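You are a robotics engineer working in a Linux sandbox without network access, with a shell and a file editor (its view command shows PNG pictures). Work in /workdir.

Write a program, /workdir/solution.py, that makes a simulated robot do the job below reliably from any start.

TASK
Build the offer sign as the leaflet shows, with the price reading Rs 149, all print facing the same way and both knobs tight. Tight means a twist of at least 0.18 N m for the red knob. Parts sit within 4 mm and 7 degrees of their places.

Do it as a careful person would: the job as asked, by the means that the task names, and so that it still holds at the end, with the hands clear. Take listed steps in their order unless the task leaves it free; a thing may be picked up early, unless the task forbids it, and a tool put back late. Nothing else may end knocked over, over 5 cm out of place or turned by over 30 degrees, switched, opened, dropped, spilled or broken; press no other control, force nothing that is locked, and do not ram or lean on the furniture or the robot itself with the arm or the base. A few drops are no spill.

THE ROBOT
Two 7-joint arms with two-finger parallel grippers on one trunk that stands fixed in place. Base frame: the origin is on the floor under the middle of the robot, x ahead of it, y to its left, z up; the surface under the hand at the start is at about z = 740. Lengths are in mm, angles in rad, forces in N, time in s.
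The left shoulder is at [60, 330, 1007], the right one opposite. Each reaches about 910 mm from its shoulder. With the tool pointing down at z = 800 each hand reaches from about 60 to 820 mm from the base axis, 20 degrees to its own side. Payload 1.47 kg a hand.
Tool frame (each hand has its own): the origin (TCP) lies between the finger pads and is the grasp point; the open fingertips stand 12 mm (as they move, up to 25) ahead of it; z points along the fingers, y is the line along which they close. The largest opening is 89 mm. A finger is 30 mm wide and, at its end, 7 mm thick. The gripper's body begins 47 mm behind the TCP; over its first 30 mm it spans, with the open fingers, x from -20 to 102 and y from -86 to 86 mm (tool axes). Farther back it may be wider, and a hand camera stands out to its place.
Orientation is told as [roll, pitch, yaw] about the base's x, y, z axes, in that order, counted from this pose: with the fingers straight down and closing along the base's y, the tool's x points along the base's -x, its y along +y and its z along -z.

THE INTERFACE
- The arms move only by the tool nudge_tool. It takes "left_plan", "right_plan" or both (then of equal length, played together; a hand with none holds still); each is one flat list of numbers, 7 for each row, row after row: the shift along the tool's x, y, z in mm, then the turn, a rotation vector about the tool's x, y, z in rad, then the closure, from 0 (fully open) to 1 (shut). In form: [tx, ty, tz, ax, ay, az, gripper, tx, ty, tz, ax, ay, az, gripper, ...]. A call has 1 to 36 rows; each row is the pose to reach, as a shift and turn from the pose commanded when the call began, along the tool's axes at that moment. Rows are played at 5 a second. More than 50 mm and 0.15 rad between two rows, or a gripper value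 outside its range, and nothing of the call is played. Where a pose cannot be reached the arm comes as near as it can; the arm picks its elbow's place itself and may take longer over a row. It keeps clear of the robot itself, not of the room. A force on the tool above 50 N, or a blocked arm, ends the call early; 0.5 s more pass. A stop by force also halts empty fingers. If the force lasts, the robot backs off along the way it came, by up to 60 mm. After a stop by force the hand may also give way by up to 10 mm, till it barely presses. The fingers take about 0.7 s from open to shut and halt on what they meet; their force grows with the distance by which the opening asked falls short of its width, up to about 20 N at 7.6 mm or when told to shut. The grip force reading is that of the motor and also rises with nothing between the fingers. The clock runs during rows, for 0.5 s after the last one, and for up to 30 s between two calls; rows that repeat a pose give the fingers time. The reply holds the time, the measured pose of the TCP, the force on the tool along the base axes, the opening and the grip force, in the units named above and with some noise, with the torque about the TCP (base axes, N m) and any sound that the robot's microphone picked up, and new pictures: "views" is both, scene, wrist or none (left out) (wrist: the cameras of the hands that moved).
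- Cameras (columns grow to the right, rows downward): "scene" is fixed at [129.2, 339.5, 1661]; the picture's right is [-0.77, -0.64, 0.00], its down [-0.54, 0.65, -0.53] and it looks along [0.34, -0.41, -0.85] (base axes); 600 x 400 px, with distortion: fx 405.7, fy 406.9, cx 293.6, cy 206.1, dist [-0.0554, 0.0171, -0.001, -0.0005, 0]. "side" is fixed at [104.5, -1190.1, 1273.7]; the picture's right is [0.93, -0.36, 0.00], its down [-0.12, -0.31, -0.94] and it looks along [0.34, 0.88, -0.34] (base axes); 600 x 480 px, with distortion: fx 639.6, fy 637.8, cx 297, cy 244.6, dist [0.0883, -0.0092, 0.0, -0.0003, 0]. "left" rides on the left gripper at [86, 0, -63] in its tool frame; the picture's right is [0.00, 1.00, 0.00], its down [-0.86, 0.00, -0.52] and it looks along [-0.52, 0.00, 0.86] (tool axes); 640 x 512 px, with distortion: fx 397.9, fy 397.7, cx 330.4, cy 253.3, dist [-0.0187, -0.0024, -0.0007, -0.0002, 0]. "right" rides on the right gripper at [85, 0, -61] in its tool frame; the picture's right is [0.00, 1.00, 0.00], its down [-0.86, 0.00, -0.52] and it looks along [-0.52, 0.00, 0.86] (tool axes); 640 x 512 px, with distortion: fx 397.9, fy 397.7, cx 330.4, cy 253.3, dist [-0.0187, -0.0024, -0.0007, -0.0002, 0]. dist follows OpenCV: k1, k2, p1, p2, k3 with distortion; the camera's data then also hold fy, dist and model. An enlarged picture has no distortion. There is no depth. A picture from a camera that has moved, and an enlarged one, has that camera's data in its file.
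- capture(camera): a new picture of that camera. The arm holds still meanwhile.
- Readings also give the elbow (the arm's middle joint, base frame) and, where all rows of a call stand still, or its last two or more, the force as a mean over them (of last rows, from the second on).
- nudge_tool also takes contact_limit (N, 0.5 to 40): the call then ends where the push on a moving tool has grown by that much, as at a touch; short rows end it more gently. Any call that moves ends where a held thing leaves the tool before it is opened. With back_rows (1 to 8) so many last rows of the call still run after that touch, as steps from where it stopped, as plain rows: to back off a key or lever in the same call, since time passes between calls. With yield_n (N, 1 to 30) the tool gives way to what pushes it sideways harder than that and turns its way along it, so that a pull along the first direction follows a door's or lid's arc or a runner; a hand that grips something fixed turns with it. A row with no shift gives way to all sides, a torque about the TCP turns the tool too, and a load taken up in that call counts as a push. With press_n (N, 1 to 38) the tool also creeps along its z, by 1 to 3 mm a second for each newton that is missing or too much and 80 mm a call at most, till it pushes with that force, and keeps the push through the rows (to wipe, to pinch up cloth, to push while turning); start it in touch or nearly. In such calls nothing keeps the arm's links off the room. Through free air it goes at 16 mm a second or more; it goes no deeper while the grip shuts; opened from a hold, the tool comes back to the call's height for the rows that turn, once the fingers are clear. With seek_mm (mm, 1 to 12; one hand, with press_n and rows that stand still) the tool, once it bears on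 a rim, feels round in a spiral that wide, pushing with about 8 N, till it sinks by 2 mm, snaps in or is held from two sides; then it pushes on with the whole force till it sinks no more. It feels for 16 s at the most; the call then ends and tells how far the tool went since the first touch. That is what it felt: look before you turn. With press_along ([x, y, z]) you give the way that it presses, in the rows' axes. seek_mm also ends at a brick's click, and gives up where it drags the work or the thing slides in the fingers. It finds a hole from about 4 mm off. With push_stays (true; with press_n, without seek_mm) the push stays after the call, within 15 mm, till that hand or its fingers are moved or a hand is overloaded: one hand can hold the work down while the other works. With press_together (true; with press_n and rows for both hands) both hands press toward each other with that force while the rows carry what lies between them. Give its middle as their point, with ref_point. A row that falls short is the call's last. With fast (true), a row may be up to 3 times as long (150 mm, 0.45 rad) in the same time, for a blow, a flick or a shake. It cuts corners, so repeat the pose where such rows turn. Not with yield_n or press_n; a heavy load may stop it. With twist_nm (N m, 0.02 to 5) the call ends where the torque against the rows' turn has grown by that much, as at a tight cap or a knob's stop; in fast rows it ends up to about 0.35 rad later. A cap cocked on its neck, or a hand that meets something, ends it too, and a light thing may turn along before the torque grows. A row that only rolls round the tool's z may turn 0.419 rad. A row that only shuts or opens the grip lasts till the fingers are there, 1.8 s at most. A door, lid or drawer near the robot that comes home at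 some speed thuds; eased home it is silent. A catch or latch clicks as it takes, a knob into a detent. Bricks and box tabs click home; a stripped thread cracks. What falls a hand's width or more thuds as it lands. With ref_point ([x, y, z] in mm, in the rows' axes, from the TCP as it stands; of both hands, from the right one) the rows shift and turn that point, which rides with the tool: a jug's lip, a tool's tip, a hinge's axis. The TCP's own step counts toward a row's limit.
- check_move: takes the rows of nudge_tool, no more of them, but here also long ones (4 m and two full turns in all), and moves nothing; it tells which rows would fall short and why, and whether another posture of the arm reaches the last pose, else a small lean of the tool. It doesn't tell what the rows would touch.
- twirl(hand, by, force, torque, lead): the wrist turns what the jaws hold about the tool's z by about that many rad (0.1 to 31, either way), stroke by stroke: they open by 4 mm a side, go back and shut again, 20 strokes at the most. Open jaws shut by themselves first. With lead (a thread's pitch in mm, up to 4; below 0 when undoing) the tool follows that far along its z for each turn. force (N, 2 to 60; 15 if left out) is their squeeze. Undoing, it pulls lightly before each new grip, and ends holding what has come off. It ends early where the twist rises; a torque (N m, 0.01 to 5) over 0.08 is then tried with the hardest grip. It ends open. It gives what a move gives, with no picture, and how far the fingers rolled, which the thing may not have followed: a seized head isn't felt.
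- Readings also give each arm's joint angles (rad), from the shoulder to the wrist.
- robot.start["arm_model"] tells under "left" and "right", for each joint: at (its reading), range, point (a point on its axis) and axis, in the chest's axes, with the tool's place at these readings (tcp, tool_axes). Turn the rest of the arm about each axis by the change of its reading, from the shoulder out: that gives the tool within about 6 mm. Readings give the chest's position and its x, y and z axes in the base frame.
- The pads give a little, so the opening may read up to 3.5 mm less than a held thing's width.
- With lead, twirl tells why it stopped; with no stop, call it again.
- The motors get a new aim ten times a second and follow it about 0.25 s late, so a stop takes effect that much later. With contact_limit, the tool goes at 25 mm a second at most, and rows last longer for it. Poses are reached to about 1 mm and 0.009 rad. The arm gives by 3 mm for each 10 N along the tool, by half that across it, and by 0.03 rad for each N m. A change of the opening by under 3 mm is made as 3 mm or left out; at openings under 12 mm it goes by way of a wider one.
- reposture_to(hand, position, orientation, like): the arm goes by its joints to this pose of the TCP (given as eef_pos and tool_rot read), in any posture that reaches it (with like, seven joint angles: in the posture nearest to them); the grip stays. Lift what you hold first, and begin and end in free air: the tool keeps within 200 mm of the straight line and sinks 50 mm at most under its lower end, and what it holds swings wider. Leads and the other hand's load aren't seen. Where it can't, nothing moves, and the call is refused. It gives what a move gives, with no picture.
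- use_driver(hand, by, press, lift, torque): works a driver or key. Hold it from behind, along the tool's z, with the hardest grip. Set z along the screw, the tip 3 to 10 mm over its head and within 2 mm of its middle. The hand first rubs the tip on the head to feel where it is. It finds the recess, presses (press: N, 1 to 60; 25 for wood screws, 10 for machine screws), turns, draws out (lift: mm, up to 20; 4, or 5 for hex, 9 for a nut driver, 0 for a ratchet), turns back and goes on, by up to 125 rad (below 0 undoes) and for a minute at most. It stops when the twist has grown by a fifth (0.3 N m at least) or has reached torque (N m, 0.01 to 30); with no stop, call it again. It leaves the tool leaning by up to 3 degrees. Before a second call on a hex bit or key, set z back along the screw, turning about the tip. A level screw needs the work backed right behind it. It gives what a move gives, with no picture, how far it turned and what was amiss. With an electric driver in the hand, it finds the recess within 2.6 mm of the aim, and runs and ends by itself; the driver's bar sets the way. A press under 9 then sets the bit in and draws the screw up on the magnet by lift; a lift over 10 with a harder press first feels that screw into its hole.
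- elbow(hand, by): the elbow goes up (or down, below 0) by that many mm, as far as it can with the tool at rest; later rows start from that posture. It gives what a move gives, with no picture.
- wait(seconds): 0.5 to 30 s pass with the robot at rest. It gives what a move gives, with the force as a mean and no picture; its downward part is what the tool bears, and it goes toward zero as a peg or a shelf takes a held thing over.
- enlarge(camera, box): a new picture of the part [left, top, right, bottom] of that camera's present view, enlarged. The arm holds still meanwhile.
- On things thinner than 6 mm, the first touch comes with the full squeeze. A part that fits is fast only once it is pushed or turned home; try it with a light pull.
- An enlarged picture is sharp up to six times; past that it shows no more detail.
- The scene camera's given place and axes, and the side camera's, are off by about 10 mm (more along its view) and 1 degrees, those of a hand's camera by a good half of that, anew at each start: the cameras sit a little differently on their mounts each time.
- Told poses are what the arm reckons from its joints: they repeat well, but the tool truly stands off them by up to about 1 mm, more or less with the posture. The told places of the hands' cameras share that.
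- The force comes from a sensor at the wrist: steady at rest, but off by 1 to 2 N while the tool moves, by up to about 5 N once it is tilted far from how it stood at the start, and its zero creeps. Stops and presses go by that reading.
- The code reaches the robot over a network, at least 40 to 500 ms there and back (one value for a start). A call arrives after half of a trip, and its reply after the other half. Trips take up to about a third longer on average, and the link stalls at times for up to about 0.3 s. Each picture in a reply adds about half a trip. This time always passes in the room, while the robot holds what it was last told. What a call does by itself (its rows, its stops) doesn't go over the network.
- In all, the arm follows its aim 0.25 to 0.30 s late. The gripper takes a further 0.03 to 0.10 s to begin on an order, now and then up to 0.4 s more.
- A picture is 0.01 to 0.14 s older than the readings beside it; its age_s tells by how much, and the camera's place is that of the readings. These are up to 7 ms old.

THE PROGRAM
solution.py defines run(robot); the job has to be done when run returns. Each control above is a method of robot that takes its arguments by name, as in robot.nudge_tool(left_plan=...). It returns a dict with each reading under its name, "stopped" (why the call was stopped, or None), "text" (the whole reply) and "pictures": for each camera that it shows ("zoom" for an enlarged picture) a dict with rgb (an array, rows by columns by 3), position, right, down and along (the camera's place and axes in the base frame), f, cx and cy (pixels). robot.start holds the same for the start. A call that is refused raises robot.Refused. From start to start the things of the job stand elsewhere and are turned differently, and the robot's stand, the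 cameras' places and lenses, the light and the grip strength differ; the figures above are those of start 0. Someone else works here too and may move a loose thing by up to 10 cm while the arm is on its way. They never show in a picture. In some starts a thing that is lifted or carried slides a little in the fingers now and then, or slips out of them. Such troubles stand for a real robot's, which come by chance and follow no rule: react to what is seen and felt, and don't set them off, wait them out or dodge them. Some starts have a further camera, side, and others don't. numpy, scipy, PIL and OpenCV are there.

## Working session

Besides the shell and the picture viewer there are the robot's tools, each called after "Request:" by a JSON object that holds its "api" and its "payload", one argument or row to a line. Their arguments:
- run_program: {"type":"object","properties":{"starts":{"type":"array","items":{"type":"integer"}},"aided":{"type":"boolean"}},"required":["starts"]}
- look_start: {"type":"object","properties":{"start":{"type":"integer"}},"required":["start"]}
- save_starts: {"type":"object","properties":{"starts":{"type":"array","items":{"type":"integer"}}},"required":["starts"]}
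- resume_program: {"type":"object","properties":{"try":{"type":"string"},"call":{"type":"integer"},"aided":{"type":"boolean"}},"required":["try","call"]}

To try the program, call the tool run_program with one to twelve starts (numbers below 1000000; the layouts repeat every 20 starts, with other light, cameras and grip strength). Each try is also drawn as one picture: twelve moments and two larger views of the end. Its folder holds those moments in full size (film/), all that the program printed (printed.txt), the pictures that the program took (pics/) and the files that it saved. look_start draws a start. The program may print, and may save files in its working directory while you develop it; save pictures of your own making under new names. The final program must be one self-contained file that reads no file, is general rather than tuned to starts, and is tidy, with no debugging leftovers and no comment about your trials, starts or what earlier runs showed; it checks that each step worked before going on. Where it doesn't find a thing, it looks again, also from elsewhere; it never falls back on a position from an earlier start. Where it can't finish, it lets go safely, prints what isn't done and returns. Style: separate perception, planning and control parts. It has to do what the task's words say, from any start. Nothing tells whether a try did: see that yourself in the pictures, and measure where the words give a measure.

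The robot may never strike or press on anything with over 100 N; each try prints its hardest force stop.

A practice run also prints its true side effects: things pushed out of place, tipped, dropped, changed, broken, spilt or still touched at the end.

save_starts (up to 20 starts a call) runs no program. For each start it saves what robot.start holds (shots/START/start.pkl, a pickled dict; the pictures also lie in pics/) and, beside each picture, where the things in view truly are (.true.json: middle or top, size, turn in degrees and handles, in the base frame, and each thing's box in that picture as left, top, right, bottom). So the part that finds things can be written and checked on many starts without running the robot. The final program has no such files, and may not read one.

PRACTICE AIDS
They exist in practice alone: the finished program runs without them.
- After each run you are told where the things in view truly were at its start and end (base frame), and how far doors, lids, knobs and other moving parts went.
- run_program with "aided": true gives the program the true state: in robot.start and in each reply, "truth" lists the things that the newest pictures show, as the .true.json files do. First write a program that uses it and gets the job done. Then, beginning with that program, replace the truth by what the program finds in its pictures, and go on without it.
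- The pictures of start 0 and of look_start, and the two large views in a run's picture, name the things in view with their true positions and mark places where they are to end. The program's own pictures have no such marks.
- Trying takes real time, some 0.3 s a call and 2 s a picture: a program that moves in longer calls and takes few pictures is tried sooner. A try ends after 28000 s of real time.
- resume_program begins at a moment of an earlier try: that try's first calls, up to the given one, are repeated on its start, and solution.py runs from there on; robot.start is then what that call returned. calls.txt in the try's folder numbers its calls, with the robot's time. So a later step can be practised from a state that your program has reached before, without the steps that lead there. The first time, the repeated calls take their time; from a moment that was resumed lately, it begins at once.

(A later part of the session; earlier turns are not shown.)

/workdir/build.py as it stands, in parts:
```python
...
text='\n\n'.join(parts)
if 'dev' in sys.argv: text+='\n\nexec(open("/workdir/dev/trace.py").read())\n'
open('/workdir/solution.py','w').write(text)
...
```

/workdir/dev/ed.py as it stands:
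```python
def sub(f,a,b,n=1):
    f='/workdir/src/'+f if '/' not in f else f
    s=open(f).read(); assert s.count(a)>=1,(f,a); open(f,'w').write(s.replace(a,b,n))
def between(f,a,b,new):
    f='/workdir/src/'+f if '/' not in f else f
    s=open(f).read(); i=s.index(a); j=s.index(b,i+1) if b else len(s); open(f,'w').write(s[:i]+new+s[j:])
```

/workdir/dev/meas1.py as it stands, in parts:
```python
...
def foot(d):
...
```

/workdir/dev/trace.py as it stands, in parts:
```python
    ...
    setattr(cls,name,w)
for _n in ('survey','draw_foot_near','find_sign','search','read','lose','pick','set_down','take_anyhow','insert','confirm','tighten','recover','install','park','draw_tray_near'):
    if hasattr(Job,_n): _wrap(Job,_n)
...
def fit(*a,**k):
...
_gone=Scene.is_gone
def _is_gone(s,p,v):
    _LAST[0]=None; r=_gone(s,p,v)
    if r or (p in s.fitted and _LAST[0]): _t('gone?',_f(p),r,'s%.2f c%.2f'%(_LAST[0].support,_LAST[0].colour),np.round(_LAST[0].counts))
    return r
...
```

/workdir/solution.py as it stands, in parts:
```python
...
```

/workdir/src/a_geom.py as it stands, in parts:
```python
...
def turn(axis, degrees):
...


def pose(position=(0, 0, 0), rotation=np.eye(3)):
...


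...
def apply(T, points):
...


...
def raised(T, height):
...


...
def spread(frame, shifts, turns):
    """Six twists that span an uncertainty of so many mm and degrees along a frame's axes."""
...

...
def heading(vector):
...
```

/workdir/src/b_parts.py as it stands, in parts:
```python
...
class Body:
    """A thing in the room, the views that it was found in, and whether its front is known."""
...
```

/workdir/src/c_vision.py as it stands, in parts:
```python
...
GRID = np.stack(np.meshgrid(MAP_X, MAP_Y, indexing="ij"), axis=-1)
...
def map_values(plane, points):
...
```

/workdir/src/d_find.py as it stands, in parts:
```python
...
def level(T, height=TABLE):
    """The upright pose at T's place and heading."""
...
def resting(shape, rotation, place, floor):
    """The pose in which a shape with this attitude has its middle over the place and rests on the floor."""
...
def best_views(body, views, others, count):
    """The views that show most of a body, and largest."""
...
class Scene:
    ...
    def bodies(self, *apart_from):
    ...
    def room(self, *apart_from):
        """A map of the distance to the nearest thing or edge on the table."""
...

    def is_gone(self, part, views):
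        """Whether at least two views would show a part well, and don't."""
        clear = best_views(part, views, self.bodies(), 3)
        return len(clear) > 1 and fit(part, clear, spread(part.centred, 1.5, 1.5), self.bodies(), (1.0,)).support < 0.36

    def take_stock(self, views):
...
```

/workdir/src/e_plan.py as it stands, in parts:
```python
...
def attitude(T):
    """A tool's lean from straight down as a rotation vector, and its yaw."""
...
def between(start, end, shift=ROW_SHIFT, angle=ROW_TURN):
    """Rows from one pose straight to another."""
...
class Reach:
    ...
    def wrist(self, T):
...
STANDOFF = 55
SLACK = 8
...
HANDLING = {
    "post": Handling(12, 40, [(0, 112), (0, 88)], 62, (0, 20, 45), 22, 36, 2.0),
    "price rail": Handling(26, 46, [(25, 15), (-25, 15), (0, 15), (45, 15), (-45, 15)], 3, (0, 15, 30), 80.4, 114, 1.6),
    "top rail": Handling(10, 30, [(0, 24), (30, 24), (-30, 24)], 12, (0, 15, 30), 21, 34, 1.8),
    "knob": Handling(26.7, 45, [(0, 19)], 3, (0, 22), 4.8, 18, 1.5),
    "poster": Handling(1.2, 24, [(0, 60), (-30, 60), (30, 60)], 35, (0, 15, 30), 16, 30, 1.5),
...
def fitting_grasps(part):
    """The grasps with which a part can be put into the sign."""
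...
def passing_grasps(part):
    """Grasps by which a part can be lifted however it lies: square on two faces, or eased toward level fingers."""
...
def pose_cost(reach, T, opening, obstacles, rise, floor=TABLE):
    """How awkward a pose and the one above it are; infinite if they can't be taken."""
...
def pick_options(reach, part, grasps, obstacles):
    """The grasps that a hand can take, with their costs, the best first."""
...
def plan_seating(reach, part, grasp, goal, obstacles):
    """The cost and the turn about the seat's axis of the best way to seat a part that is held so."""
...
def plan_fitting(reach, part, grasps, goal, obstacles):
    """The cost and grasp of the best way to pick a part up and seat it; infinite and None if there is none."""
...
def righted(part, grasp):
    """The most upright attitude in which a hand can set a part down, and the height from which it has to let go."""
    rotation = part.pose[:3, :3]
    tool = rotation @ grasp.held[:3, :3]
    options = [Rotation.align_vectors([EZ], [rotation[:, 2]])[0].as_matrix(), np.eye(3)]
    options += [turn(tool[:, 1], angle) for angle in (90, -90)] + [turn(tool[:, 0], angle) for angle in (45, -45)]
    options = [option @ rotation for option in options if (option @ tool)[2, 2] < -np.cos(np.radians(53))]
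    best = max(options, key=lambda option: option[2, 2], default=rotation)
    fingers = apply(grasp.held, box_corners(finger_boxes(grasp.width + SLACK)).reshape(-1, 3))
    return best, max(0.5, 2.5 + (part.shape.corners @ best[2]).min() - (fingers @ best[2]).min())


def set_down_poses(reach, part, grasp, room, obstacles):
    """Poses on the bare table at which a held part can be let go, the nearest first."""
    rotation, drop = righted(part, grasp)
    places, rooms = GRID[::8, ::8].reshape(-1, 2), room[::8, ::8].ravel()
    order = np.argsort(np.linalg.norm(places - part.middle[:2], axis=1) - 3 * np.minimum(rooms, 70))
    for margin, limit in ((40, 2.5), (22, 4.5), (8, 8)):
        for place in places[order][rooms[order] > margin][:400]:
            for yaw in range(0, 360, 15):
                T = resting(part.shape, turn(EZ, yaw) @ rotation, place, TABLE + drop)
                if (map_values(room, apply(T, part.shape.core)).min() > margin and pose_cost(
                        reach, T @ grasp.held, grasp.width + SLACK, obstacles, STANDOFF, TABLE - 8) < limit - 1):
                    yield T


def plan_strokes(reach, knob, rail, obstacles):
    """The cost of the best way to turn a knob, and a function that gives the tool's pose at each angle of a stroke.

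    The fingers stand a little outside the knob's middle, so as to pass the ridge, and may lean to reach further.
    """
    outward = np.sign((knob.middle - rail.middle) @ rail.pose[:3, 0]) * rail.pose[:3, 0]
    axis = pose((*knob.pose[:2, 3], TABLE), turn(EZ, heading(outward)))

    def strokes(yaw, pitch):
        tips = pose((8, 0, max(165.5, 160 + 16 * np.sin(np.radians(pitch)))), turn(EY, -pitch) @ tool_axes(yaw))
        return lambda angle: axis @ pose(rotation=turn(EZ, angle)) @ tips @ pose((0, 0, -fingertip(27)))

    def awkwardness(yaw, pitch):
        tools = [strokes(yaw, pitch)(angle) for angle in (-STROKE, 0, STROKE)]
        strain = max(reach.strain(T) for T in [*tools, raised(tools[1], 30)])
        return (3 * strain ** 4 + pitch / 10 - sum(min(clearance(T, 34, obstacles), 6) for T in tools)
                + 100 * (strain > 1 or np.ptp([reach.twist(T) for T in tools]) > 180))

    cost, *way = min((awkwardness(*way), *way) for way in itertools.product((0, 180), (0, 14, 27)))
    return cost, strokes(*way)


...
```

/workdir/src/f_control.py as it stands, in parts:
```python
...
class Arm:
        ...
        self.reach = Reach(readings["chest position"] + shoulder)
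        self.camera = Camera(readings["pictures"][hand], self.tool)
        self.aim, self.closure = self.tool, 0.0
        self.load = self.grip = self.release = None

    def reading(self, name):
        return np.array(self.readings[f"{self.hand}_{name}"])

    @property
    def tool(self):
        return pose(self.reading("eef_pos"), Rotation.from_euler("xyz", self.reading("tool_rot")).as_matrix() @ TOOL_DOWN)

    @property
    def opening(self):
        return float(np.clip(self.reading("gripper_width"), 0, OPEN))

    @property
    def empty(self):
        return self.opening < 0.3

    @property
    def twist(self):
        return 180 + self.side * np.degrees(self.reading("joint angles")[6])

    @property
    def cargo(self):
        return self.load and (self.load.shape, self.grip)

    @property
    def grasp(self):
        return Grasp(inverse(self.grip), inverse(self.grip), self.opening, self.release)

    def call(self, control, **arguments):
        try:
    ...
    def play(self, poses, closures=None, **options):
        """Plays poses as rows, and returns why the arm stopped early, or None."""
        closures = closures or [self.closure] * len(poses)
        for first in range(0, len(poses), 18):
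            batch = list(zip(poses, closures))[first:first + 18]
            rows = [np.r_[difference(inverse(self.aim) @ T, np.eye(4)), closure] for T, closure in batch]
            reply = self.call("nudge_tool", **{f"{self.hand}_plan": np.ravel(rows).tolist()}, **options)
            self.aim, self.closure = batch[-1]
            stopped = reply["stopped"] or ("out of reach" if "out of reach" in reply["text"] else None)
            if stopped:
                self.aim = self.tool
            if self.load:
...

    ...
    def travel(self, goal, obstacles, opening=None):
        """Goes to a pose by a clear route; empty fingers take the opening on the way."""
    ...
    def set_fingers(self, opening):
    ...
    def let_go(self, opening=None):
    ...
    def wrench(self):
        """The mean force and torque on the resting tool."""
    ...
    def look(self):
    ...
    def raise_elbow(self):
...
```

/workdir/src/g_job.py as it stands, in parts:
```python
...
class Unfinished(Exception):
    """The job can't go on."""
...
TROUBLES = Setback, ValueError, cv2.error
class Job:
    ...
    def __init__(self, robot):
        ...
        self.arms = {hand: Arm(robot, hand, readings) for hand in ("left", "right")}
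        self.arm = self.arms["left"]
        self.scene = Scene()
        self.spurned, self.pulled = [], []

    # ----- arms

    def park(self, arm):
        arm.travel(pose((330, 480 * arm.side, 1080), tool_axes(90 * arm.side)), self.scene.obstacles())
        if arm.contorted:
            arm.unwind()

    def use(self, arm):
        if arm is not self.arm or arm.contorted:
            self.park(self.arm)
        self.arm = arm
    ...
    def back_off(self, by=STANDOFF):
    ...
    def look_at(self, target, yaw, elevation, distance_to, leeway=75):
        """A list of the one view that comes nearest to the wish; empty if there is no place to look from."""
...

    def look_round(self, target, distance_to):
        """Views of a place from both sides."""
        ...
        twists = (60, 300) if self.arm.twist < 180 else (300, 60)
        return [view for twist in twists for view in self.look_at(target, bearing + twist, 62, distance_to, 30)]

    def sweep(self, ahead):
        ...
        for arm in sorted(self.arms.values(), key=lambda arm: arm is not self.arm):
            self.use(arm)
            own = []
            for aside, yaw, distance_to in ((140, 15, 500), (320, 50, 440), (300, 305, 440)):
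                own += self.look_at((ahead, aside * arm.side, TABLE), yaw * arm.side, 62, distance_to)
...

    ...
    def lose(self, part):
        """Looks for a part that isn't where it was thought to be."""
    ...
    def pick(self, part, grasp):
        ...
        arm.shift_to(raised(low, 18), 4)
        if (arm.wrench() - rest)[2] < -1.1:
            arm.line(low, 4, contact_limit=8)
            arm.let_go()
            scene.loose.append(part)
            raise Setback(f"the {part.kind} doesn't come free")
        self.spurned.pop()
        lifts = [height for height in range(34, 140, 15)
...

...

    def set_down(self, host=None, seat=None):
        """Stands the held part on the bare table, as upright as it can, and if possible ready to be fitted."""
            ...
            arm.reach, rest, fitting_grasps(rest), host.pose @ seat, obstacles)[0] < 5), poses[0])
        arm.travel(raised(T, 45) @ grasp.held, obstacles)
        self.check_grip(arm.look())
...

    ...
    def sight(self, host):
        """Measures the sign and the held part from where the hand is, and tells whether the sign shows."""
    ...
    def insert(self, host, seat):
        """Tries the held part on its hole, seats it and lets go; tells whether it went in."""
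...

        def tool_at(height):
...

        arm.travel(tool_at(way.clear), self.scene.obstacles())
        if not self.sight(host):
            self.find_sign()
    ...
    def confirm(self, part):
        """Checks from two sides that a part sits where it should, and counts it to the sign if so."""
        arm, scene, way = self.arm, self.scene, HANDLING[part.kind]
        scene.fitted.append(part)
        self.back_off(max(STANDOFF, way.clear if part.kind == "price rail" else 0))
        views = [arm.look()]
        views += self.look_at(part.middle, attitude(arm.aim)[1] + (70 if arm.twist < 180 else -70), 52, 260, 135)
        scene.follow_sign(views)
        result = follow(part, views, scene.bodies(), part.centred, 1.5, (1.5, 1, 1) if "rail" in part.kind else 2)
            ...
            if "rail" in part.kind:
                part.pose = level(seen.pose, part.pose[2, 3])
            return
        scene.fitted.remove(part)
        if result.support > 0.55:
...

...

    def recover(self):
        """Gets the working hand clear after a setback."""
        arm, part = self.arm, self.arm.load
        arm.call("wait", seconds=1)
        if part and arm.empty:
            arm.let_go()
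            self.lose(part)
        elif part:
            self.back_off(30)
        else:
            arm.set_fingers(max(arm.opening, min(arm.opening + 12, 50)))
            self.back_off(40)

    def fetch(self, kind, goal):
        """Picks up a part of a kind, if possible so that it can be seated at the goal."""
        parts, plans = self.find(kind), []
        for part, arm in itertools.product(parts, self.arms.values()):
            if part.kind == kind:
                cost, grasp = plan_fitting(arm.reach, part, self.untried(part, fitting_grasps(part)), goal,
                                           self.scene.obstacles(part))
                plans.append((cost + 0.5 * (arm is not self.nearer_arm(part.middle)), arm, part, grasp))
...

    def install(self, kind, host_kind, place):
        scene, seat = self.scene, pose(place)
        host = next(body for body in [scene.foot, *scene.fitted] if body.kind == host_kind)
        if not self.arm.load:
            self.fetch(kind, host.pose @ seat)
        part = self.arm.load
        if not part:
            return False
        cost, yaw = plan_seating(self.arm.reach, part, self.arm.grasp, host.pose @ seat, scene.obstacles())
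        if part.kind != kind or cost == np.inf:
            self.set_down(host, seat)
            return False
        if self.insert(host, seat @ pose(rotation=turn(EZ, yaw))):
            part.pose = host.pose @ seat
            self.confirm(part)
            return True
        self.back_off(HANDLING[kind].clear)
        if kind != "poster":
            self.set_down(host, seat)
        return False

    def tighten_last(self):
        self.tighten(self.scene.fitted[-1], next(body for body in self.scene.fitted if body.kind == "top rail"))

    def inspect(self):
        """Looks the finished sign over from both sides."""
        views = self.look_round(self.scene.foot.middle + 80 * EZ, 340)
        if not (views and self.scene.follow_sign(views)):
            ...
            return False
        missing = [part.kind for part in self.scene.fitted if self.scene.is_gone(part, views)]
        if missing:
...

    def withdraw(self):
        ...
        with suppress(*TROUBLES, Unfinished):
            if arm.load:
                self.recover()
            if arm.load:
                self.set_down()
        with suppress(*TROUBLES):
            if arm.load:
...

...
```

```bash
cd /workdir; python - <<'E'
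import sys; sys.path.insert(0,'dev')
from ed import *
# ---- posture
between('f_control.py','''    @property
    def contorted''',None,'''    @property
    def plain_joints(self):
        """Roughly, the joint angles of the plain elbow-up posture at the present pose."""
        bearing = np.radians(heading(self.reach.wrist(self.tool)))
        return self.reading("joint angles") * (0, 0, 0, 1, 0, 0, 1) + (-self.side * bearing, 0, 0, 0, 0, 1.4, 0)

    @property
    def contortion(self):
        return np.abs(self.reading("joint angles") - self.plain_joints)[[0, 2, 4]].max()

    def unwind(self):
        try:
            self.call("reposture_to", hand=self.hand, position=self.reading("eef_pos").tolist(),
                      orientation=self.reading("tool_rot").tolist(), like=self.plain_joints.tolist())
        except Setback:
            self.raise_elbow()
        self.aim = self.tool
''')
sub('f_control.py','''            stopped = reply["stopped"] or ("out of reach" if "out of reach" in reply["text"] else None)
''','''            short = "out of reach" in reply["text"] and np.any(np.greater(gap(self.tool, self.aim), (3, 1.5)))
            stopped = reply["stopped"] or ("out of reach" if short else None)
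''')
sub('g_job.py','''        if arm.contorted:
            arm.unwind()

    def use(self, arm):
        if arm is not self.arm or arm.contorted:
''','''        if arm.contortion > 0.6:
            arm.unwind()

    def use(self, arm):
        """Makes an arm the working one. An arm whose joints are winding toward their ends starts afresh."""
        if arm is not self.arm or arm.contortion > 1.5:
''')
sub('g_job.py','''        arm.travel(tool_at(way.clear), self.scene.obstacles())
        if not self.sight(host):''','''        self.use(arm)
        arm.travel(tool_at(way.clear), self.scene.obstacles())
        if not self.sight(host):''')
# ---- recover / install
between('g_job.py','    def recover(self):','    def fetch(','''    def recover(self):
        """Gets the working hand clear after a setback."""
        arm = self.arm
        arm.call("wait", seconds=1)
        if not arm.load:
            arm.set_fingers(max(arm.opening, min(arm.opening + 12, 50)))
        with suppress(Setback):
            self.back_off(35)

    def trace_slip(self, goal):
        """Opens the fingers from which a part has slipped. Right over its seat, it may have dropped in."""
        part = self.arm.load
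        self.arm.let_go()
        if np.linalg.norm((part.pose - goal)[:2, 3]) < 8:
            part.pose = goal
            self.scene.fitted.append(part)
        else:
            self.lose(part)

''')
between('g_job.py','    def install(self','    def tighten_last','''    def install(self, kind, host_kind, place):
        """One attempt at one of the leaflet's steps, from wherever the last attempt ended."""
        scene, seat = self.scene, pose(place)
        host = next(body for body in [scene.foot, *scene.fitted] if body.kind == host_kind)
        if self.arm.load and self.arm.empty:
            self.trace_slip(host.pose @ seat)
        for part in scene.fitted:
            if part.kind == kind and gap(part.pose, host.pose @ seat)[0] < 20:
                return self.confirm(part)
        if not self.arm.load:
            self.fetch(kind, host.pose @ seat)
        part = self.arm.load
        if not part:
            return False
        cost, yaw = plan_seating(self.arm.reach, part, self.arm.grasp, host.pose @ seat, scene.obstacles())
        if part.kind == kind and cost < np.inf:
            if self.insert(host, seat @ pose(rotation=turn(EZ, yaw))):
                part.pose = host.pose @ seat
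                scene.fitted.append(part)
                return self.confirm(part)
            self.back_off(HANDLING[kind].clear)
        if kind != "poster":
            self.set_down(host.pose @ seat)
        return False

''')
sub('g_job.py','''        """Checks from two sides that a part sits where it should, and counts it to the sign if so."""
        arm, scene, way = self.arm, self.scene, HANDLING[part.kind]
        scene.fitted.append(part)
''','''        """Checks from two sides that a part sits where it should; if not, it no longer counts as fitted."""
        arm, scene, way = self.arm, self.scene, HANDLING[part.kind]
        self.use(arm) if False else None
''')
sub('g_job.py','''        self.use(arm) if False else None
''','')
sub('g_job.py','''        views = [arm.look()]
        views += self.look_at(part.middle, attitude(arm.aim)[1] + (70 if arm.twist < 180 else -70), 52, 260, 135)
''','''        views, yaw = [arm.look()], attitude(arm.aim)[1] + (70 if arm.twist < 180 else -70)
        self.use(arm)
        views += self.look_at(part.middle, yaw, 52, 260, 135)
''')
sub('g_job.py','''                part.pose = level(seen.pose, part.pose[2, 3])
            return
''','''                part.pose = level(seen.pose, part.pose[2, 3])
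            return True
''')
sub('g_job.py','''            if arm.load:
                self.recover()
            if arm.load:
                self.set_down()
''','''            if arm.load:
                self.recover()
                self.set_down(self.scene.foot.pose)
''')
sub('g_job.py','''        arm = self.arm
        with suppress(*TROUBLES, Unfinished):
''','''        arm = self.arm
        if arm.empty:
            arm.load = None
        with suppress(*TROUBLES, Unfinished):
''')
# ---- weight
sub('g_job.py','(arm.wrench() - rest)[2] < -1.1:','(rest - arm.wrench())[2] > (0.95 if part.kind == "poster" else 1.7):')
# ---- set down
between('g_job.py','    def set_down(self','        arm.travel(raised(T, 45)','''    def set_down(self, goal):
        """Stands the held part on the bare table, as upright as it can, and if possible ready to go to its goal."""
        arm, scene, part = self.arm, self.scene, self.arm.load
        grasp, obstacles = arm.grasp, scene.obstacles()
        T = plan_set_down(arm.reach, part, grasp, goal, scene.room(), obstacles)
        if T is None:
            raise Unfinished(f"there is no room for the {part.kind}")
''')
sub('g_job.py','''        scene.loose.append(part)
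        views = self.look_round(part.middle, 280)''','''        scene.loose.append(part)
        part.read = part.kind != "block"
        views = self.look_round(part.middle, 280)''')
sub('e_plan.py','''    best = max(options, key=lambda option: option[2, 2], default=rotation)
''','''    best = max(options, key=lambda option: option[2, 2], default=rotation)
    if best[2, 2] < min(0.95, rotation[2, 2] + 0.3):
        best = rotation
''')
between('e_plan.py','def set_down_poses','def plan_strokes','''def set_down_poses(reach, part, grasp, room, obstacles):
    """Poses on the bare table at which a held part can be let go; near, roomy and easy places come first."""
    rotation, drop = righted(part, grasp)
    places, rooms = GRID[::14, ::14].reshape(-1, 2), room[::14, ::14].ravel()
    away, out = (np.linalg.norm(places - point[:2], axis=1) for point in (part.middle, reach.shoulder))
    order = np.argsort(away + np.maximum(out, 550) - 3 * np.minimum(rooms, 70))
    for margin, limit in ((40, 1.5), (22, 3.5), (8, 7)):
        for place, yaw in itertools.product(places[order][rooms[order] > margin][:200], range(0, 360, 20)):
            T = resting(part.shape, turn(EZ, yaw) @ rotation, place, TABLE + drop)
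            if (map_values(room, apply(T, part.shape.core)).min() > margin
                    and pose_cost(reach, T @ grasp.held, grasp.width + SLACK, obstacles, STANDOFF, TABLE - 8) < limit):
                yield T


def plan_set_down(reach, part, grasp, goal, room, obstacles):
    """Where to let go of a part so that it can next be fitted, or else be turned more upright; None without room."""
    poses = itertools.islice(set_down_poses(reach, part, grasp, room, obstacles), 150)
    stands = [Body(part.kind, T, part.shape) for T in poses]
    if not stands:
        return None
    fitting = list(fitting_grasps(stands[0]))
    righting = [way for way in passing_grasps(stands[0])
                if way and righted(stands[0], way)[0][2, 2] > stands[0].pose[2, 2] + 0.3]
    ready = (stand for stand in stands if plan_fitting(reach, stand, fitting, goal, obstacles)[0] < 7)
    turnable = (stand for stand in stands if any(cost < 6 for cost, _ in pick_options(reach, stand, righting, obstacles)))
    return next(itertools.chain(ready, turnable, stands)).pose


''')
# ---- inspect
sub('g_job.py','''    def look_round(self, target, distance_to):''','''    def look_round(self, target, distance_to, elevation=62):''')
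sub('g_job.py','bearing + twist, 62, distance_to, 30)]','bearing + twist, elevation, distance_to, 30)]')
sub('g_job.py','self.scene.foot.middle + 80 * EZ, 340)','self.scene.foot.middle + 90 * EZ, 340, 42)')
sub('g_job.py','if self.scene.is_gone(part, views)]','if self.scene.is_gone(part, views, 1)]')
sub('d_find.py','''    def is_gone(self, part, views):
        """Whether at least two views would show a part well, and don't."""
        clear = best_views(part, views, self.bodies(), 3)
        return len(clear) > 1 and fit(part, clear, spread(part.centred, 1.5, 1.5), self.bodies(), (1.0,)).support < 0.36
''','''    def is_gone(self, part, views, least=2):
        """Whether at least so many views would show a part well, and don't."""
        others = self.bodies()
        clear = best_views(part, views, others, 3)
        return len(clear) >= least and fit(part, clear, spread(part.centred, 1.5, 1.5), others, (1.0,)).support < 0.36
''')
sub('dev/trace.py','def _is_gone(s,p,v):\n    _LAST[0]=None; r=_gone(s,p,v)','def _is_gone(s,p,v,*a):\n    _LAST[0]=None; r=_gone(s,p,v,*a)')
sub('dev/trace.py',"'park','draw_tray_near')","'park','trace_slip')")
E
grep -n "contorted" src/*.py; python build.py dev; awk 'length>120' solution.py | wc -l
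```

```text
2261 lines
8
```

```bash
cd /workdir; ls; ls src dev; wc -l src/*.py solution.py; ls runs | tail -15
```

```text
build.py
dev
pics
runs
shots
solution.py
src
start0
dev:
__pycache__
cal.pkl
cal_truthinit.pkl
calls.py
data.py
ed.py
fit0.py
joints.py
lib0.py
lib1.py
m2.py
m3.py
m4.py
m5.py
m6.py
meas1.py
meas2.py
meas3.py
meas4.py
meas5.py
mont.py
patch_knob.txt
pics.py
plot.py
replay.py
showfit.py
snap.py
snaps
survey.py
t_all.py
t_cal.py
t_col.py
t_col2.py
t_det.py
t_face.py
t_jaw.py
t_map.py
t_read.py
tab.py
tr.sh
trace.py

src:
__pycache__
a_geom.py
b_parts.py
c_vision.py
d_find.py
e_plan.py
f_control.py
g_job.py
   203 src/a_geom.py
   173 src/b_parts.py
   360 src/c_vision.py
   394 src/d_find.py
   407 src/e_plan.py
   141 src/f_control.py
   579 src/g_job.py
  2260 solution.py
  4517 total
029_start69
030_start61
031_start61
032_start71
032_start72
032_start73
032_start74
032_start75
032_start76
032_start77
032_start78
032_start79
033_start74
034_start74
035_start74
```

```bash
cd /workdir; cat src/g_job.py
```

```text
from f_control import *

# =============================================================================
# Control: the job
# =============================================================================

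# The leaflet's steps: the part, what it is fitted to, and where.
STEPS = [
    *(("post", "foot", (x, 0, PLATE_TOP)) for x in (-SPAN, SPAN)),
    ("price rail", "foot", (0, 0, COLLAR_TOP)),
    *((text, "price rail", (x, 0, 6)) for text, x in POCKETS.items()),
    ("top rail", "foot", (0, 0, SHOULDER)),
    *(("knob", "top rail", (x, 0, STUD_TOP - SHOULDER - 4.8)) for x in (-SPAN, SPAN)),
    ("poster", "top rail", (0, 0, RAIL_TOP - SHOULDER)),
]
# Where to try a part on its hole, in units of the hole's capture.
PECKS = [np.zeros(3)] + [radius * turn(EZ, angle) @ EY for radius, angles in (
    (1, (0, 180, 60, 240, 120, 300)), (1.9, (90, 270, 30, 210, 150, 330, 0, 180))) for angle in angles]


class Unfinished(Exception):
    """The job can't go on."""


# Besides plain setbacks, pictures that show nothing of use can upset the sums.
TROUBLES = Setback, ValueError, cv2.error


class Job:
    """Builds the sign, with one arm at work and the other out of the way."""

    def __init__(self, robot):
        readings = dict(robot.start)
        self.arms = {hand: Arm(robot, hand, readings) for hand in ("left", "right")}
        self.arm = self.arms["left"]
        self.scene = Scene()
        self.spurned, self.pulled = [], []

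    # ----- arms

    def park(self, arm):
        arm.travel(pose((330, 480 * arm.side, 1080), tool_axes(90 * arm.side)), self.scene.obstacles())
        if arm.contortion > 0.6:
            arm.unwind()

    def use(self, arm):
        """Makes an arm the working one. An arm whose joints are winding toward their ends starts afresh."""
        if arm is not self.arm or arm.contortion > 1.5:
            self.park(self.arm)
        self.arm = arm

    def nearer_arm(self, place):
        return self.arms["left" if place[1] > 0 else "right"]

    def back_off(self, by=STANDOFF):
        self.arm.shift_to(self.arm.reach.drawn_in(standoff(self.arm.aim, by)), 25)

    # ----- looking

    def look_at(self, target, yaw, elevation, distance_to, leeway=75):
        """A list of the one view that comes nearest to the wish; empty if there is no place to look from."""
        arm, obstacles = self.arm, self.scene.obstacles()
        T = viewpoint(arm.reach, np.array(target, float), yaw, elevation, distance_to, obstacles, arm.cargo, leeway)
        if T is None:
            return []
        arm.travel(T, obstacles, OPEN)
        return [arm.look()]

    def look_round(self, target, distance_to, elevation=62):
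        """Views of a place from both sides."""
        bearing = heading(target - self.arm.reach.shoulder)
        twists = (60, 300) if self.arm.twist < 180 else (300, 60)
        return [view for twist in twists for view in self.look_at(target, bearing + twist, elevation, distance_to, 30)]

    def sweep(self, ahead):
        """Views of the whole table from both hands."""
        views = []
        for arm in sorted(self.arms.values(), key=lambda arm: arm is not self.arm):
            self.use(arm)
            own = []
            for aside, yaw, distance_to in ((140, 15, 500), (320, 50, 440), (300, 305, 440)):
                own += self.look_at((ahead, aside * arm.side, TABLE), yaw * arm.side, 62, distance_to)
            if arm.camera.table_colour is None:
                arm.camera.table_colour = table_colour(own)
            views += own
        return views

    def survey(self):
        """Finds the foot, calibrates both cameras on it, and finds the parts."""
        scene, views = self.scene, []
        for arm in self.arms.values():
            arm.raise_elbow()
        self.park(self.arms["right"])
        for ahead in (590, 470, 700, 590):
            views = views[-12:] + self.sweep(ahead)
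            sightings = agreeing([sighting for view in views[-6:] for sighting in foot_sightings(view)])
            if not sightings:
                continue
            scene.foot = Body("foot", level(max(sightings, key=lambda sighting: sighting[1].support)[1].pose))
            scene.table = Table(views, scene.foot)
            for arm in sorted(self.arms.values(), key=lambda arm: arm is not self.arm):
                self.use(arm)
                close = [view for yaw, elevation in ((275, 70), (20, 55), (75, 75))
                         for view in self.look_at(scene.foot.middle, yaw * arm.side, elevation, 320)]
                own = [sighting for sighting in sightings if sighting[0].camera is arm.camera]
                own += [found for view in close for found in foot_sightings(view)]
                foot = calibrate(arm.camera, agreeing(own), [view for view in views + close if view.camera is arm.camera])
                if foot is None:
                    break
                scene.foot.pose, views = foot, views + close
            else:
                scene.table = Table(views, scene.foot)
                scene.take_stock(views)
                return
        raise Unfinished("the foot isn't to be found")

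    def find_sign(self):
        """Measures the foot anew, wherever it has got to."""
        scene = self.scene
        for distance_to in (330, 440, 520):
            views = self.look_round(scene.foot.middle, distance_to)
            if views and scene.follow_sign(views, 6):
                return
            sightings = agreeing([sighting for view in views for sighting in foot_sightings(view)])
            if sightings:
                scene.move_sign(level(sightings[-1][1].pose))
        raise Unfinished("the foot isn't to be found")

    def search(self, place):
        self.use(self.nearer_arm(place))
        views = self.look_round(np.array([*place[:2], TABLE + 20]), 400)
        if len(views) > 1:
            self.scene.take_stock(views)

    def read(self, part):
        """Looks at a block or the price rail until its front is known."""
        scene, views = self.scene, list(part.views)
        self.use(self.nearer_arm(part.middle))
        bearing = heading(part.middle - self.arm.reach.shoulder)
        if part.pose[:3, 1] @ (turn(EZ, bearing) @ EX - 2 * EZ) < 0:
            part.pose = part.pose @ HALF_TURN
        prints = scene.study(part, views)
        for aside in (0, 20, -20):
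            inward = part.pose[:3, 1]
            if part.read or inward[2] > 0.6:
                break
            yaw = heading(inward) + aside if inward[2] > -0.6 else bearing + 60 * self.arm.side + 3 * aside
            fresh = self.look_at(part.middle, yaw, 45 if inward[2] > -0.6 else 65, 280, 45)
            views += fresh
            prints = scene.study(part, views)
            if prints == [None, None] and not part.read:
                part.pose = part.pose @ HALF_TURN
            for other in scene.loose:
                if fresh and other.kind == "block" and not other.read and other is not part:
                    scene.study(other, other.views + fresh)
        if not part.read and prints != [None, ""] and part.pose[2, 2] > -0.5:
            scene.loose.remove(part)
        part.read = True

    def find(self, kind):
        """Loose parts of a kind, or else blocks that may be it; looks further afield until there is one."""
        scene = self.scene
        places = [scene.foot.middle + (0, aside, 0) for aside in (-280, 280, 0)]
        places += [(x, y) for x in (450, 700) for y in (-130, -400, 130, 400)]
        for place in [None, *places]:
            if place is not None:
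                self.search(place)
            for part in sorted(scene.loose, key=lambda part: part.middle[0]):
                if family(part.kind) == family(kind) and not part.read and all(
                        other.kind != kind or not other.read for other in scene.loose):
                    self.read(part)
            for wanted in (kind, family(kind)):
                parts = [part for part in scene.loose if part.kind == wanted and part.read]
                if parts:
                    return parts
        raise Unfinished(f"the {kind} isn't to be found")

    def lose(self, part):
        """Looks for a part that isn't where it was thought to be."""
        if part in self.scene.loose:
            self.scene.loose.remove(part)
        self.search(part.middle)

    # ----- drawing things near

    def draw_foot_near(self):
        """Slides the foot over the table until both hands reach both of its sockets."""
        scene, reaches = self.scene, {hand: arm.reach for hand, arm in self.arms.items()}
        for _ in range(4):
            if workable(scene.foot.pose, reaches.values(), scene.table.clutter, 682):
                return
            plan = plan_drag(scene.foot.pose, reaches, scene.room(scene.foot), scene.obstacles(scene.foot),
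                             scene.table.clutter)
            if plan is None:
                return
            hand, grasp, poses = plan
            self.use(self.arms[hand])
            arm = self.arm
            arm.travel(standoff(poses[0] @ grasp.tool), scene.obstacles(), grasp.opening)
            if scene.follow_sign([arm.look()]) and gap(scene.foot.pose, poses[0])[0] < 8:
                tools = [scene.foot.pose @ inverse(poses[0]) @ T @ grasp.tool for T in poses]
                arm.shift_to(standoff(tools[0]))
                if not arm.line(tools[0], contact_limit=6):
                    arm.set_fingers(0)
                    if abs(arm.opening - grasp.width) < 4:
                        arm.play(tools[1:], contact_limit=22)
                        scene.move_sign(level(arm.tool @ inverse(grasp.tool)))
                    arm.set_fingers(grasp.opening)
                self.back_off()
            self.find_sign()

    def draw_tray_near(self, part):
        """Pulls the tray of a part that lies too far off a little nearer, once at most; tells whether it tried."""
        scene, arm = self.scene, self.nearer_arm(part.middle)
        tray, far = scene.table.tray_under(part), np.linalg.norm((part.middle - arm.reach.shoulder)[:2]) > 690
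        plan = far and tray and tray not in self.pulled and plan_pull(arm.reach, tray, scene.obstacles(tray))
        if not plan:
            return False
        tool, shift = plan
        self.use(arm)
        arm.travel(standoff(tool), scene.obstacles(), 36)
        if not arm.line(tool, contact_limit=5):
            arm.set_fingers(0)
            if not arm.empty:
                self.pulled.append(tray)
                arm.line(shifted(tool, shift), 10, contact_limit=10)
                scene.move_tray(tray, difference(arm.tool, tool)[:3] * (1, 1, 0))
            arm.set_fingers(36)
        self.back_off()
        return True

    # ----- picking and setting down

    def line_up(self, part, grasp):
        """Brings the open fingers over a part, looks at it from there, and returns the pose in which to grasp it."""
        arm, scene = self.arm, self.scene
        views = [view for view in part.views if view.camera is arm.camera][-3:]
        if len(views) < 2:
            views += self.look_at(part.middle, attitude(grasp_pose(part, grasp))[1] + 70, 55, 260, 135)
        for _ in range(3):
            expected = grasp_pose(part, grasp)
            arm.travel(standoff(expected), scene.obstacles(), grasp.opening)
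            if not scene.follow_part(part, views + [arm.look()]):
                self.lose(part)
                raise Setback(f"the {part.kind} has moved")
            views, tool = part.views[:-1], grasp_pose(part, grasp)
            if np.all(np.less(gap(tool, expected), (5, 5))):
                break
        arm.play([*between(arm.aim, standoff(tool)), standoff(tool)])
        return tool

    def pick(self, part, grasp):
        arm, scene = self.arm, self.scene
        tool = self.line_up(part, grasp)
        self.spurned.append(tool)
        if arm.line(tool, contact_limit=6) and gap(arm.tool, tool)[0] > 4:
            raise Setback(f"the fingers met something at the {part.kind}")
        rest = arm.wrench()
        arm.set_fingers(0)
        if arm.empty or not 0.6 * grasp.width - 3 < arm.opening < 1.2 * grasp.width + 3:
            arm.set_fingers(grasp.opening)
            self.back_off()
            self.lose(part)
            raise Setback(f"the fingers didn't close on the {part.kind}")
        scene.loose.remove(part)
        grip = inverse(arm.tool) @ tool @ inverse(grasp.held)
        arm.hold(part, shifted(grip, (inverse(grasp.held)[1, 3] - grip[1, 3]) * EY), grasp.opening)
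        low, obstacles = arm.aim, scene.obstacles()
        arm.shift_to(raised(low, 18), 4)
        if (rest - arm.wrench())[2] > (0.95 if part.kind == "poster" else 1.7):
            arm.line(low, 4, contact_limit=8)
            arm.let_go()
            scene.loose.append(part)
            raise Setback(f"the {part.kind} doesn't come free")
        self.spurned.pop()
        lifts = [height for height in range(34, 140, 15)
                 if clearance(raised(low, height), arm.opening, obstacles, arm.cargo) > 6]
        arm.shift_to(raised(low, min(lifts, default=34)), 15)
        self.check_grip(arm.look())

    def check_grip(self, view):
        """Updates how the held part sits in the fingers."""
        arm = self.arm
        pads = arm.tool @ pose((0, 0, fingertip(arm.opening) - 12))
        if arm.empty:
            raise Setback(f"the {arm.load.kind} has slipped out")
        if arm.load.kind != "poster":
            result = follow(arm.load, [view], self.scene.bodies(), pads, (1.2, 0.4, 1.2), (0.6, 2, 0.6), 5)
            if result.support > 0.35:
                arm.load.pose, arm.grip = result.pose, inverse(arm.tool) @ result.pose

    def set_down(self, goal):
        """Stands the held part on the bare table, as upright as it can, and if possible ready to go to its goal."""
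        arm, scene, part = self.arm, self.scene, self.arm.load
        grasp, obstacles = arm.grasp, scene.obstacles()
        T = plan_set_down(arm.reach, part, grasp, goal, scene.room(), obstacles)
        if T is None:
            raise Unfinished(f"there is no room for the {part.kind}")
        arm.travel(raised(T, 45) @ grasp.held, obstacles)
        self.check_grip(arm.look())
        arm.shift_to(raised(T, 12) @ inverse(arm.grip))
        arm.line(T @ inverse(arm.grip), 4, contact_limit=4)
        arm.let_go(arm.opening + SLACK)
        arm.shift_to(standoff(arm.aim, 20), 5)
        self.back_off(40)
        scene.loose.append(part)
        part.read = part.kind != "block"
        views = self.look_round(part.middle, 280)
        if not (views and scene.follow_part(part, views) and part.support > 0.62
                and rests(part, scene.bodies(part), scene.table)):
            self.lose(part)

    def take_anyhow(self, part):
        """Picks up a part that can't be fitted from where it lies."""
        obstacles, options = self.scene.obstacles(part), []
        for arm in self.arms.values():
            for cost, grasp in pick_options(arm.reach, part, self.untried(part, passing_grasps(part)), obstacles):
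                rotation, drop = righted(part, grasp)
                options.append((cost - 12 * rotation[2, 2] + 0.5 * drop, arm, grasp))
        if not options:
            raise Unfinished(f"the {part.kind} can't be grasped")
        _, arm, grasp = min(options, key=lambda option: option[0])
        self.use(arm)
        self.pick(part, grasp)

    def untried(self, part, grasps):
        return [grasp for grasp in grasps if grasp and not any(
            np.all(np.less(gap(grasp_pose(part, grasp), T), (8, 10))) for T in self.spurned)]

    # ----- fitting

    def sight(self, host):
        """Measures the sign and the held part from where the hand is, and tells whether the sign shows."""
        view, scene = self.arm.look(), self.scene
        self.check_grip(view)
        if not scene.follow_sign([view]):
            return False
        if host is not scene.foot:
            result = follow(host, [view], scene.bodies(), host.centred, (1.0, 1.0, 0.2), (0.2, 0.1, 0.5), 2.5)
            if result.support > 0.45:
                host.pose = result.pose
        return True

    def insert(self, host, seat):
        """Tries the held part on its hole, seats it and lets go; tells whether it went in."""
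        arm, way = self.arm, HANDLING[self.arm.load.kind]
        tries = [0, 0]

        def tool_at(height):
            first, second = (way.capture * PECKS[count] for count in tries)
            nudge = pose((first + second) / 2, turn(EZ, np.degrees((second[1] - first[1]) / (2 * SPAN))))
            return raised(host.pose @ nudge @ seat, height) @ inverse(arm.grip)

        self.use(arm)
        arm.travel(tool_at(way.clear), self.scene.obstacles())
        if not self.sight(host):
            self.find_sign()
            arm.travel(tool_at(way.clear), self.scene.obstacles())
            self.sight(host)
        if way.clear > way.entry + 20:
            arm.shift_to(tool_at(way.clear))
            if arm.line(tool_at(way.entry + 10), contact_limit=5):
                raise Setback(f"the {arm.load.kind} met something on its way down")
            self.sight(host)
        while max(tries) < len(PECKS):
            arm.shift_to(tool_at(way.entry + 6))
            rest = arm.wrench()
            arm.line(tool_at(way.entry - 4.2), 4)
            push = arm.wrench() - rest
            if push[2] < 1.8 and np.linalg.norm(push[3:]) < 0.2:
                if way.entry > 5:
                    arm.line(tool_at(0.3), 10, contact_limit=8)
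                if arm.tool[2, 3] < tool_at(4.5)[2, 3]:
                    arm.let_go()
                    return True
                push = np.r_[EZ, 0, 0, 0]
            along = (arm.tool[:3, 3] + np.cross(EZ, push[3:]) / max(push[2], 1) * 1000 - arm.load.middle) @ host.pose[:3, 0]
            ends = [along < 45, along > -45] if "rail" in arm.load.kind else [True, True]
            arm.line(raised(arm.aim, tool_at(way.entry + 10)[2, 3] - arm.aim[2, 3]), 10)
            tries = [count + missed for count, missed in zip(tries, ends)]
            self.sight(host)
        return False

    def confirm(self, part):
        """Checks from two sides that a part sits where it should; if not, it no longer counts as fitted."""
        arm, scene, way = self.arm, self.scene, HANDLING[part.kind]
        self.back_off(max(STANDOFF, way.clear if part.kind == "price rail" else 0))
        views, yaw = [arm.look()], attitude(arm.aim)[1] + (70 if arm.twist < 180 else -70)
        self.use(arm)
        views += self.look_at(part.middle, yaw, 52, 260, 135)
        scene.follow_sign(views)
        result = follow(part, views, scene.bodies(), part.centred, 1.5, (1.5, 1, 1) if "rail" in part.kind else 2)
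        seen = Body(part.kind, result.pose, part.shape)
        if result.support > 0.4 and np.linalg.norm(seen.middle - part.middle) < 4 and lean(seen.pose) < 6:
            if "rail" in part.kind:
                part.pose = level(seen.pose, part.pose[2, 3])
            return True
        scene.fitted.remove(part)
        if result.support > 0.55:
            part.pose, part.views = result.pose, views
            scene.loose.append(part)
        else:
            self.lose(part)
        raise Setback(f"the {part.kind} isn't seated")

    def tighten(self, knob, rail):
        """Runs a knob down in quick strokes, and draws it tight in small steps."""
        plans = [(*plan_strokes(arm.reach, knob, rail, self.scene.obstacles(knob, rail)), arm) for arm in self.arms.values()]
        _, tool_at, arm = min(plans, key=lambda plan: plan[0] + 2 * (plan[2] is not self.arm))
        self.use(arm)

        def arc(end):
            start = wrap(heading(arm.aim[:3, 1]) - heading(tool_at(0)[:3, 1]))
            return [tool_at(angle) for angle in np.linspace(start, end, int(abs(end - start) / 8.2) + 2)[1:]]

        def torque():
            push = arm.wrench() - rest
            return push[5] + np.cross(arm.tool[:3, 3] - knob.middle, push[:3])[2] / 1000

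        def take_hold():
            rows = [arm.aim, *arc(STROKE), tool_at(STROKE), tool_at(STROKE)]
            arm.play(rows, [1 - 34 / OPEN] * (len(rows) - 1) + [1.0])
            if not 22 < arm.opening < 31:
                raise Setback("the knob isn't between the fingers")

        def draw_tight():
            peak = 0
            for angle in np.arange(STROKE - 3, -STROKE - 1, -3):
                arm.play([tool_at(angle)])
                now = torque()
                peak = max(peak, now)
                if now > 0.27 or peak > 0.2 and now < peak - 0.03:
                    break
            return peak

        arm.travel(raised(tool_at(0), 30), self.scene.obstacles(), 38)
        if arm.line(tool_at(0), contact_limit=6):
            raise Setback("the fingers met something at the knob")
        rest, snug, peaks = arm.wrench(), False, [0]
        for _ in range(45):
            take_hold()
            if snug:
                peaks.append(draw_tight())
                snug = peaks[-1] > 0.09
            else:
                snug = arm.play(arc(-STROKE), twist_nm=0.12) or torque() > 0.09
            if peaks[-1] > 0.27 or sum(peak > 0.2 for peak in peaks) > 1 or sum(peak > 0.15 for peak in peaks) > 3:
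                break
        arm.set_fingers(36)
        self.back_off()
        if max(peaks) < 0.19:
            raise Setback("the knob doesn't tighten")
        knob.pose = pose((*knob.pose[:2, 3], TABLE + RAIL_TOP), knob.pose[:3, :3])

    def recover(self):
        """Gets the working hand clear after a setback."""
        arm = self.arm
        arm.call("wait", seconds=1)
        if not arm.load:
            arm.set_fingers(max(arm.opening, min(arm.opening + 12, 50)))
        with suppress(Setback):
            self.back_off(35)

    def trace_slip(self, goal):
        """Opens the fingers from which a part has slipped. Right over its seat, it may have dropped in."""
        part = self.arm.load
        self.arm.let_go()
        if np.linalg.norm((part.pose - goal)[:2, 3]) < 8:
            part.pose = goal
            self.scene.fitted.append(part)
        else:
            self.lose(part)

    def fetch(self, kind, goal):
        """Picks up a part of a kind, if possible so that it can be seated at the goal."""
        parts, plans = self.find(kind), []
        for part, arm in itertools.product(parts, self.arms.values()):
            if part.kind == kind:
                cost, grasp = plan_fitting(arm.reach, part, self.untried(part, fitting_grasps(part)), goal,
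                                           self.scene.obstacles(part))
                plans.append((cost + 0.5 * (arm is not self.nearer_arm(part.middle)), arm, part, grasp))
        _, arm, part, grasp = min(plans, key=lambda plan: plan[0], default=[None] * 4)
        if grasp:
            self.use(arm)
            self.pick(part, grasp)
        elif not self.draw_tray_near(parts[0]):
            self.take_anyhow(parts[0])

    def install(self, kind, host_kind, place):
        """One attempt at one of the leaflet's steps, from wherever the last attempt ended."""
        scene, seat = self.scene, pose(place)
        host = next(body for body in [scene.foot, *scene.fitted] if body.kind == host_kind)
        if self.arm.load and self.arm.empty:
            self.trace_slip(host.pose @ seat)
        for part in scene.fitted:
            if part.kind == kind and gap(part.pose, host.pose @ seat)[0] < 20:
                return self.confirm(part)
        if not self.arm.load:
            self.fetch(kind, host.pose @ seat)
        part = self.arm.load
        if not part:
            return False
        cost, yaw = plan_seating(self.arm.reach, part, self.arm.grasp, host.pose @ seat, scene.obstacles())
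        if part.kind == kind and cost < np.inf:
            if self.insert(host, seat @ pose(rotation=turn(EZ, yaw))):
                part.pose = host.pose @ seat
                scene.fitted.append(part)
                return self.confirm(part)
            self.back_off(HANDLING[kind].clear)
        if kind != "poster":
            self.set_down(host.pose @ seat)
        return False

    def tighten_last(self):
        self.tighten(self.scene.fitted[-1], next(body for body in self.scene.fitted if body.kind == "top rail"))

    def inspect(self):
        """Looks the finished sign over from both sides."""
        views = self.look_round(self.scene.foot.middle + 90 * EZ, 340, 42)
        if not (views and self.scene.follow_sign(views)):
            self.find_sign()
            return False
        missing = [part.kind for part in self.scene.fitted if self.scene.is_gone(part, views, 1)]
        if missing:
            raise Unfinished(f"the sign lacks the {' and the '.join(missing)}")
        return True

    def withdraw(self):
        """Puts down whatever is held, and takes the hand away."""
        arm = self.arm
        if arm.empty:
            arm.load = None
        with suppress(*TROUBLES, Unfinished):
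            if arm.load:
                self.recover()
                self.set_down(self.scene.foot.pose)
        with suppress(*TROUBLES):
            if arm.load:
                arm.line(raised(arm.aim, TABLE - arm.load.bottom), contact_limit=4)
                arm.let_go()
                self.back_off()
        with suppress(*TROUBLES, Unfinished):
            self.persist(self.park, self.arm)

    def persist(self, action, *arguments):
        """Repeats an action until it says that it is done."""
        reason, setback = "nothing came of it", False
        for _ in range(10):
            try:
                if setback:
                    self.recover()
                setback = False
                if action(*arguments) is not False:
                    return
            except TROUBLES as trouble:
                reason, setback = str(trouble), True
        raise Unfinished(reason)

    def build(self):
        """Does the job, and returns a report."""
        tasks = [("find the parts", self.survey), ("draw the foot near", self.draw_foot_near)]
        for step in STEPS:
            tasks.append((f"fit the {step[0]}", self.install, *step))
            if step[0] == "knob":
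                tasks.append(("tighten the knob", self.tighten_last))
        tasks.append(("check the sign", self.inspect))
        report = "The sign is built."
        for number, (_, *action) in enumerate(tasks):
            try:
                self.persist(*action)
            except Unfinished as reason:
                report = f"Stopped, as {reason}. Not done: {', '.join(task[0] for task in tasks[number:])}."
                break
        self.withdraw()
        return report


def run(robot):
    print(Job(robot).build())
```

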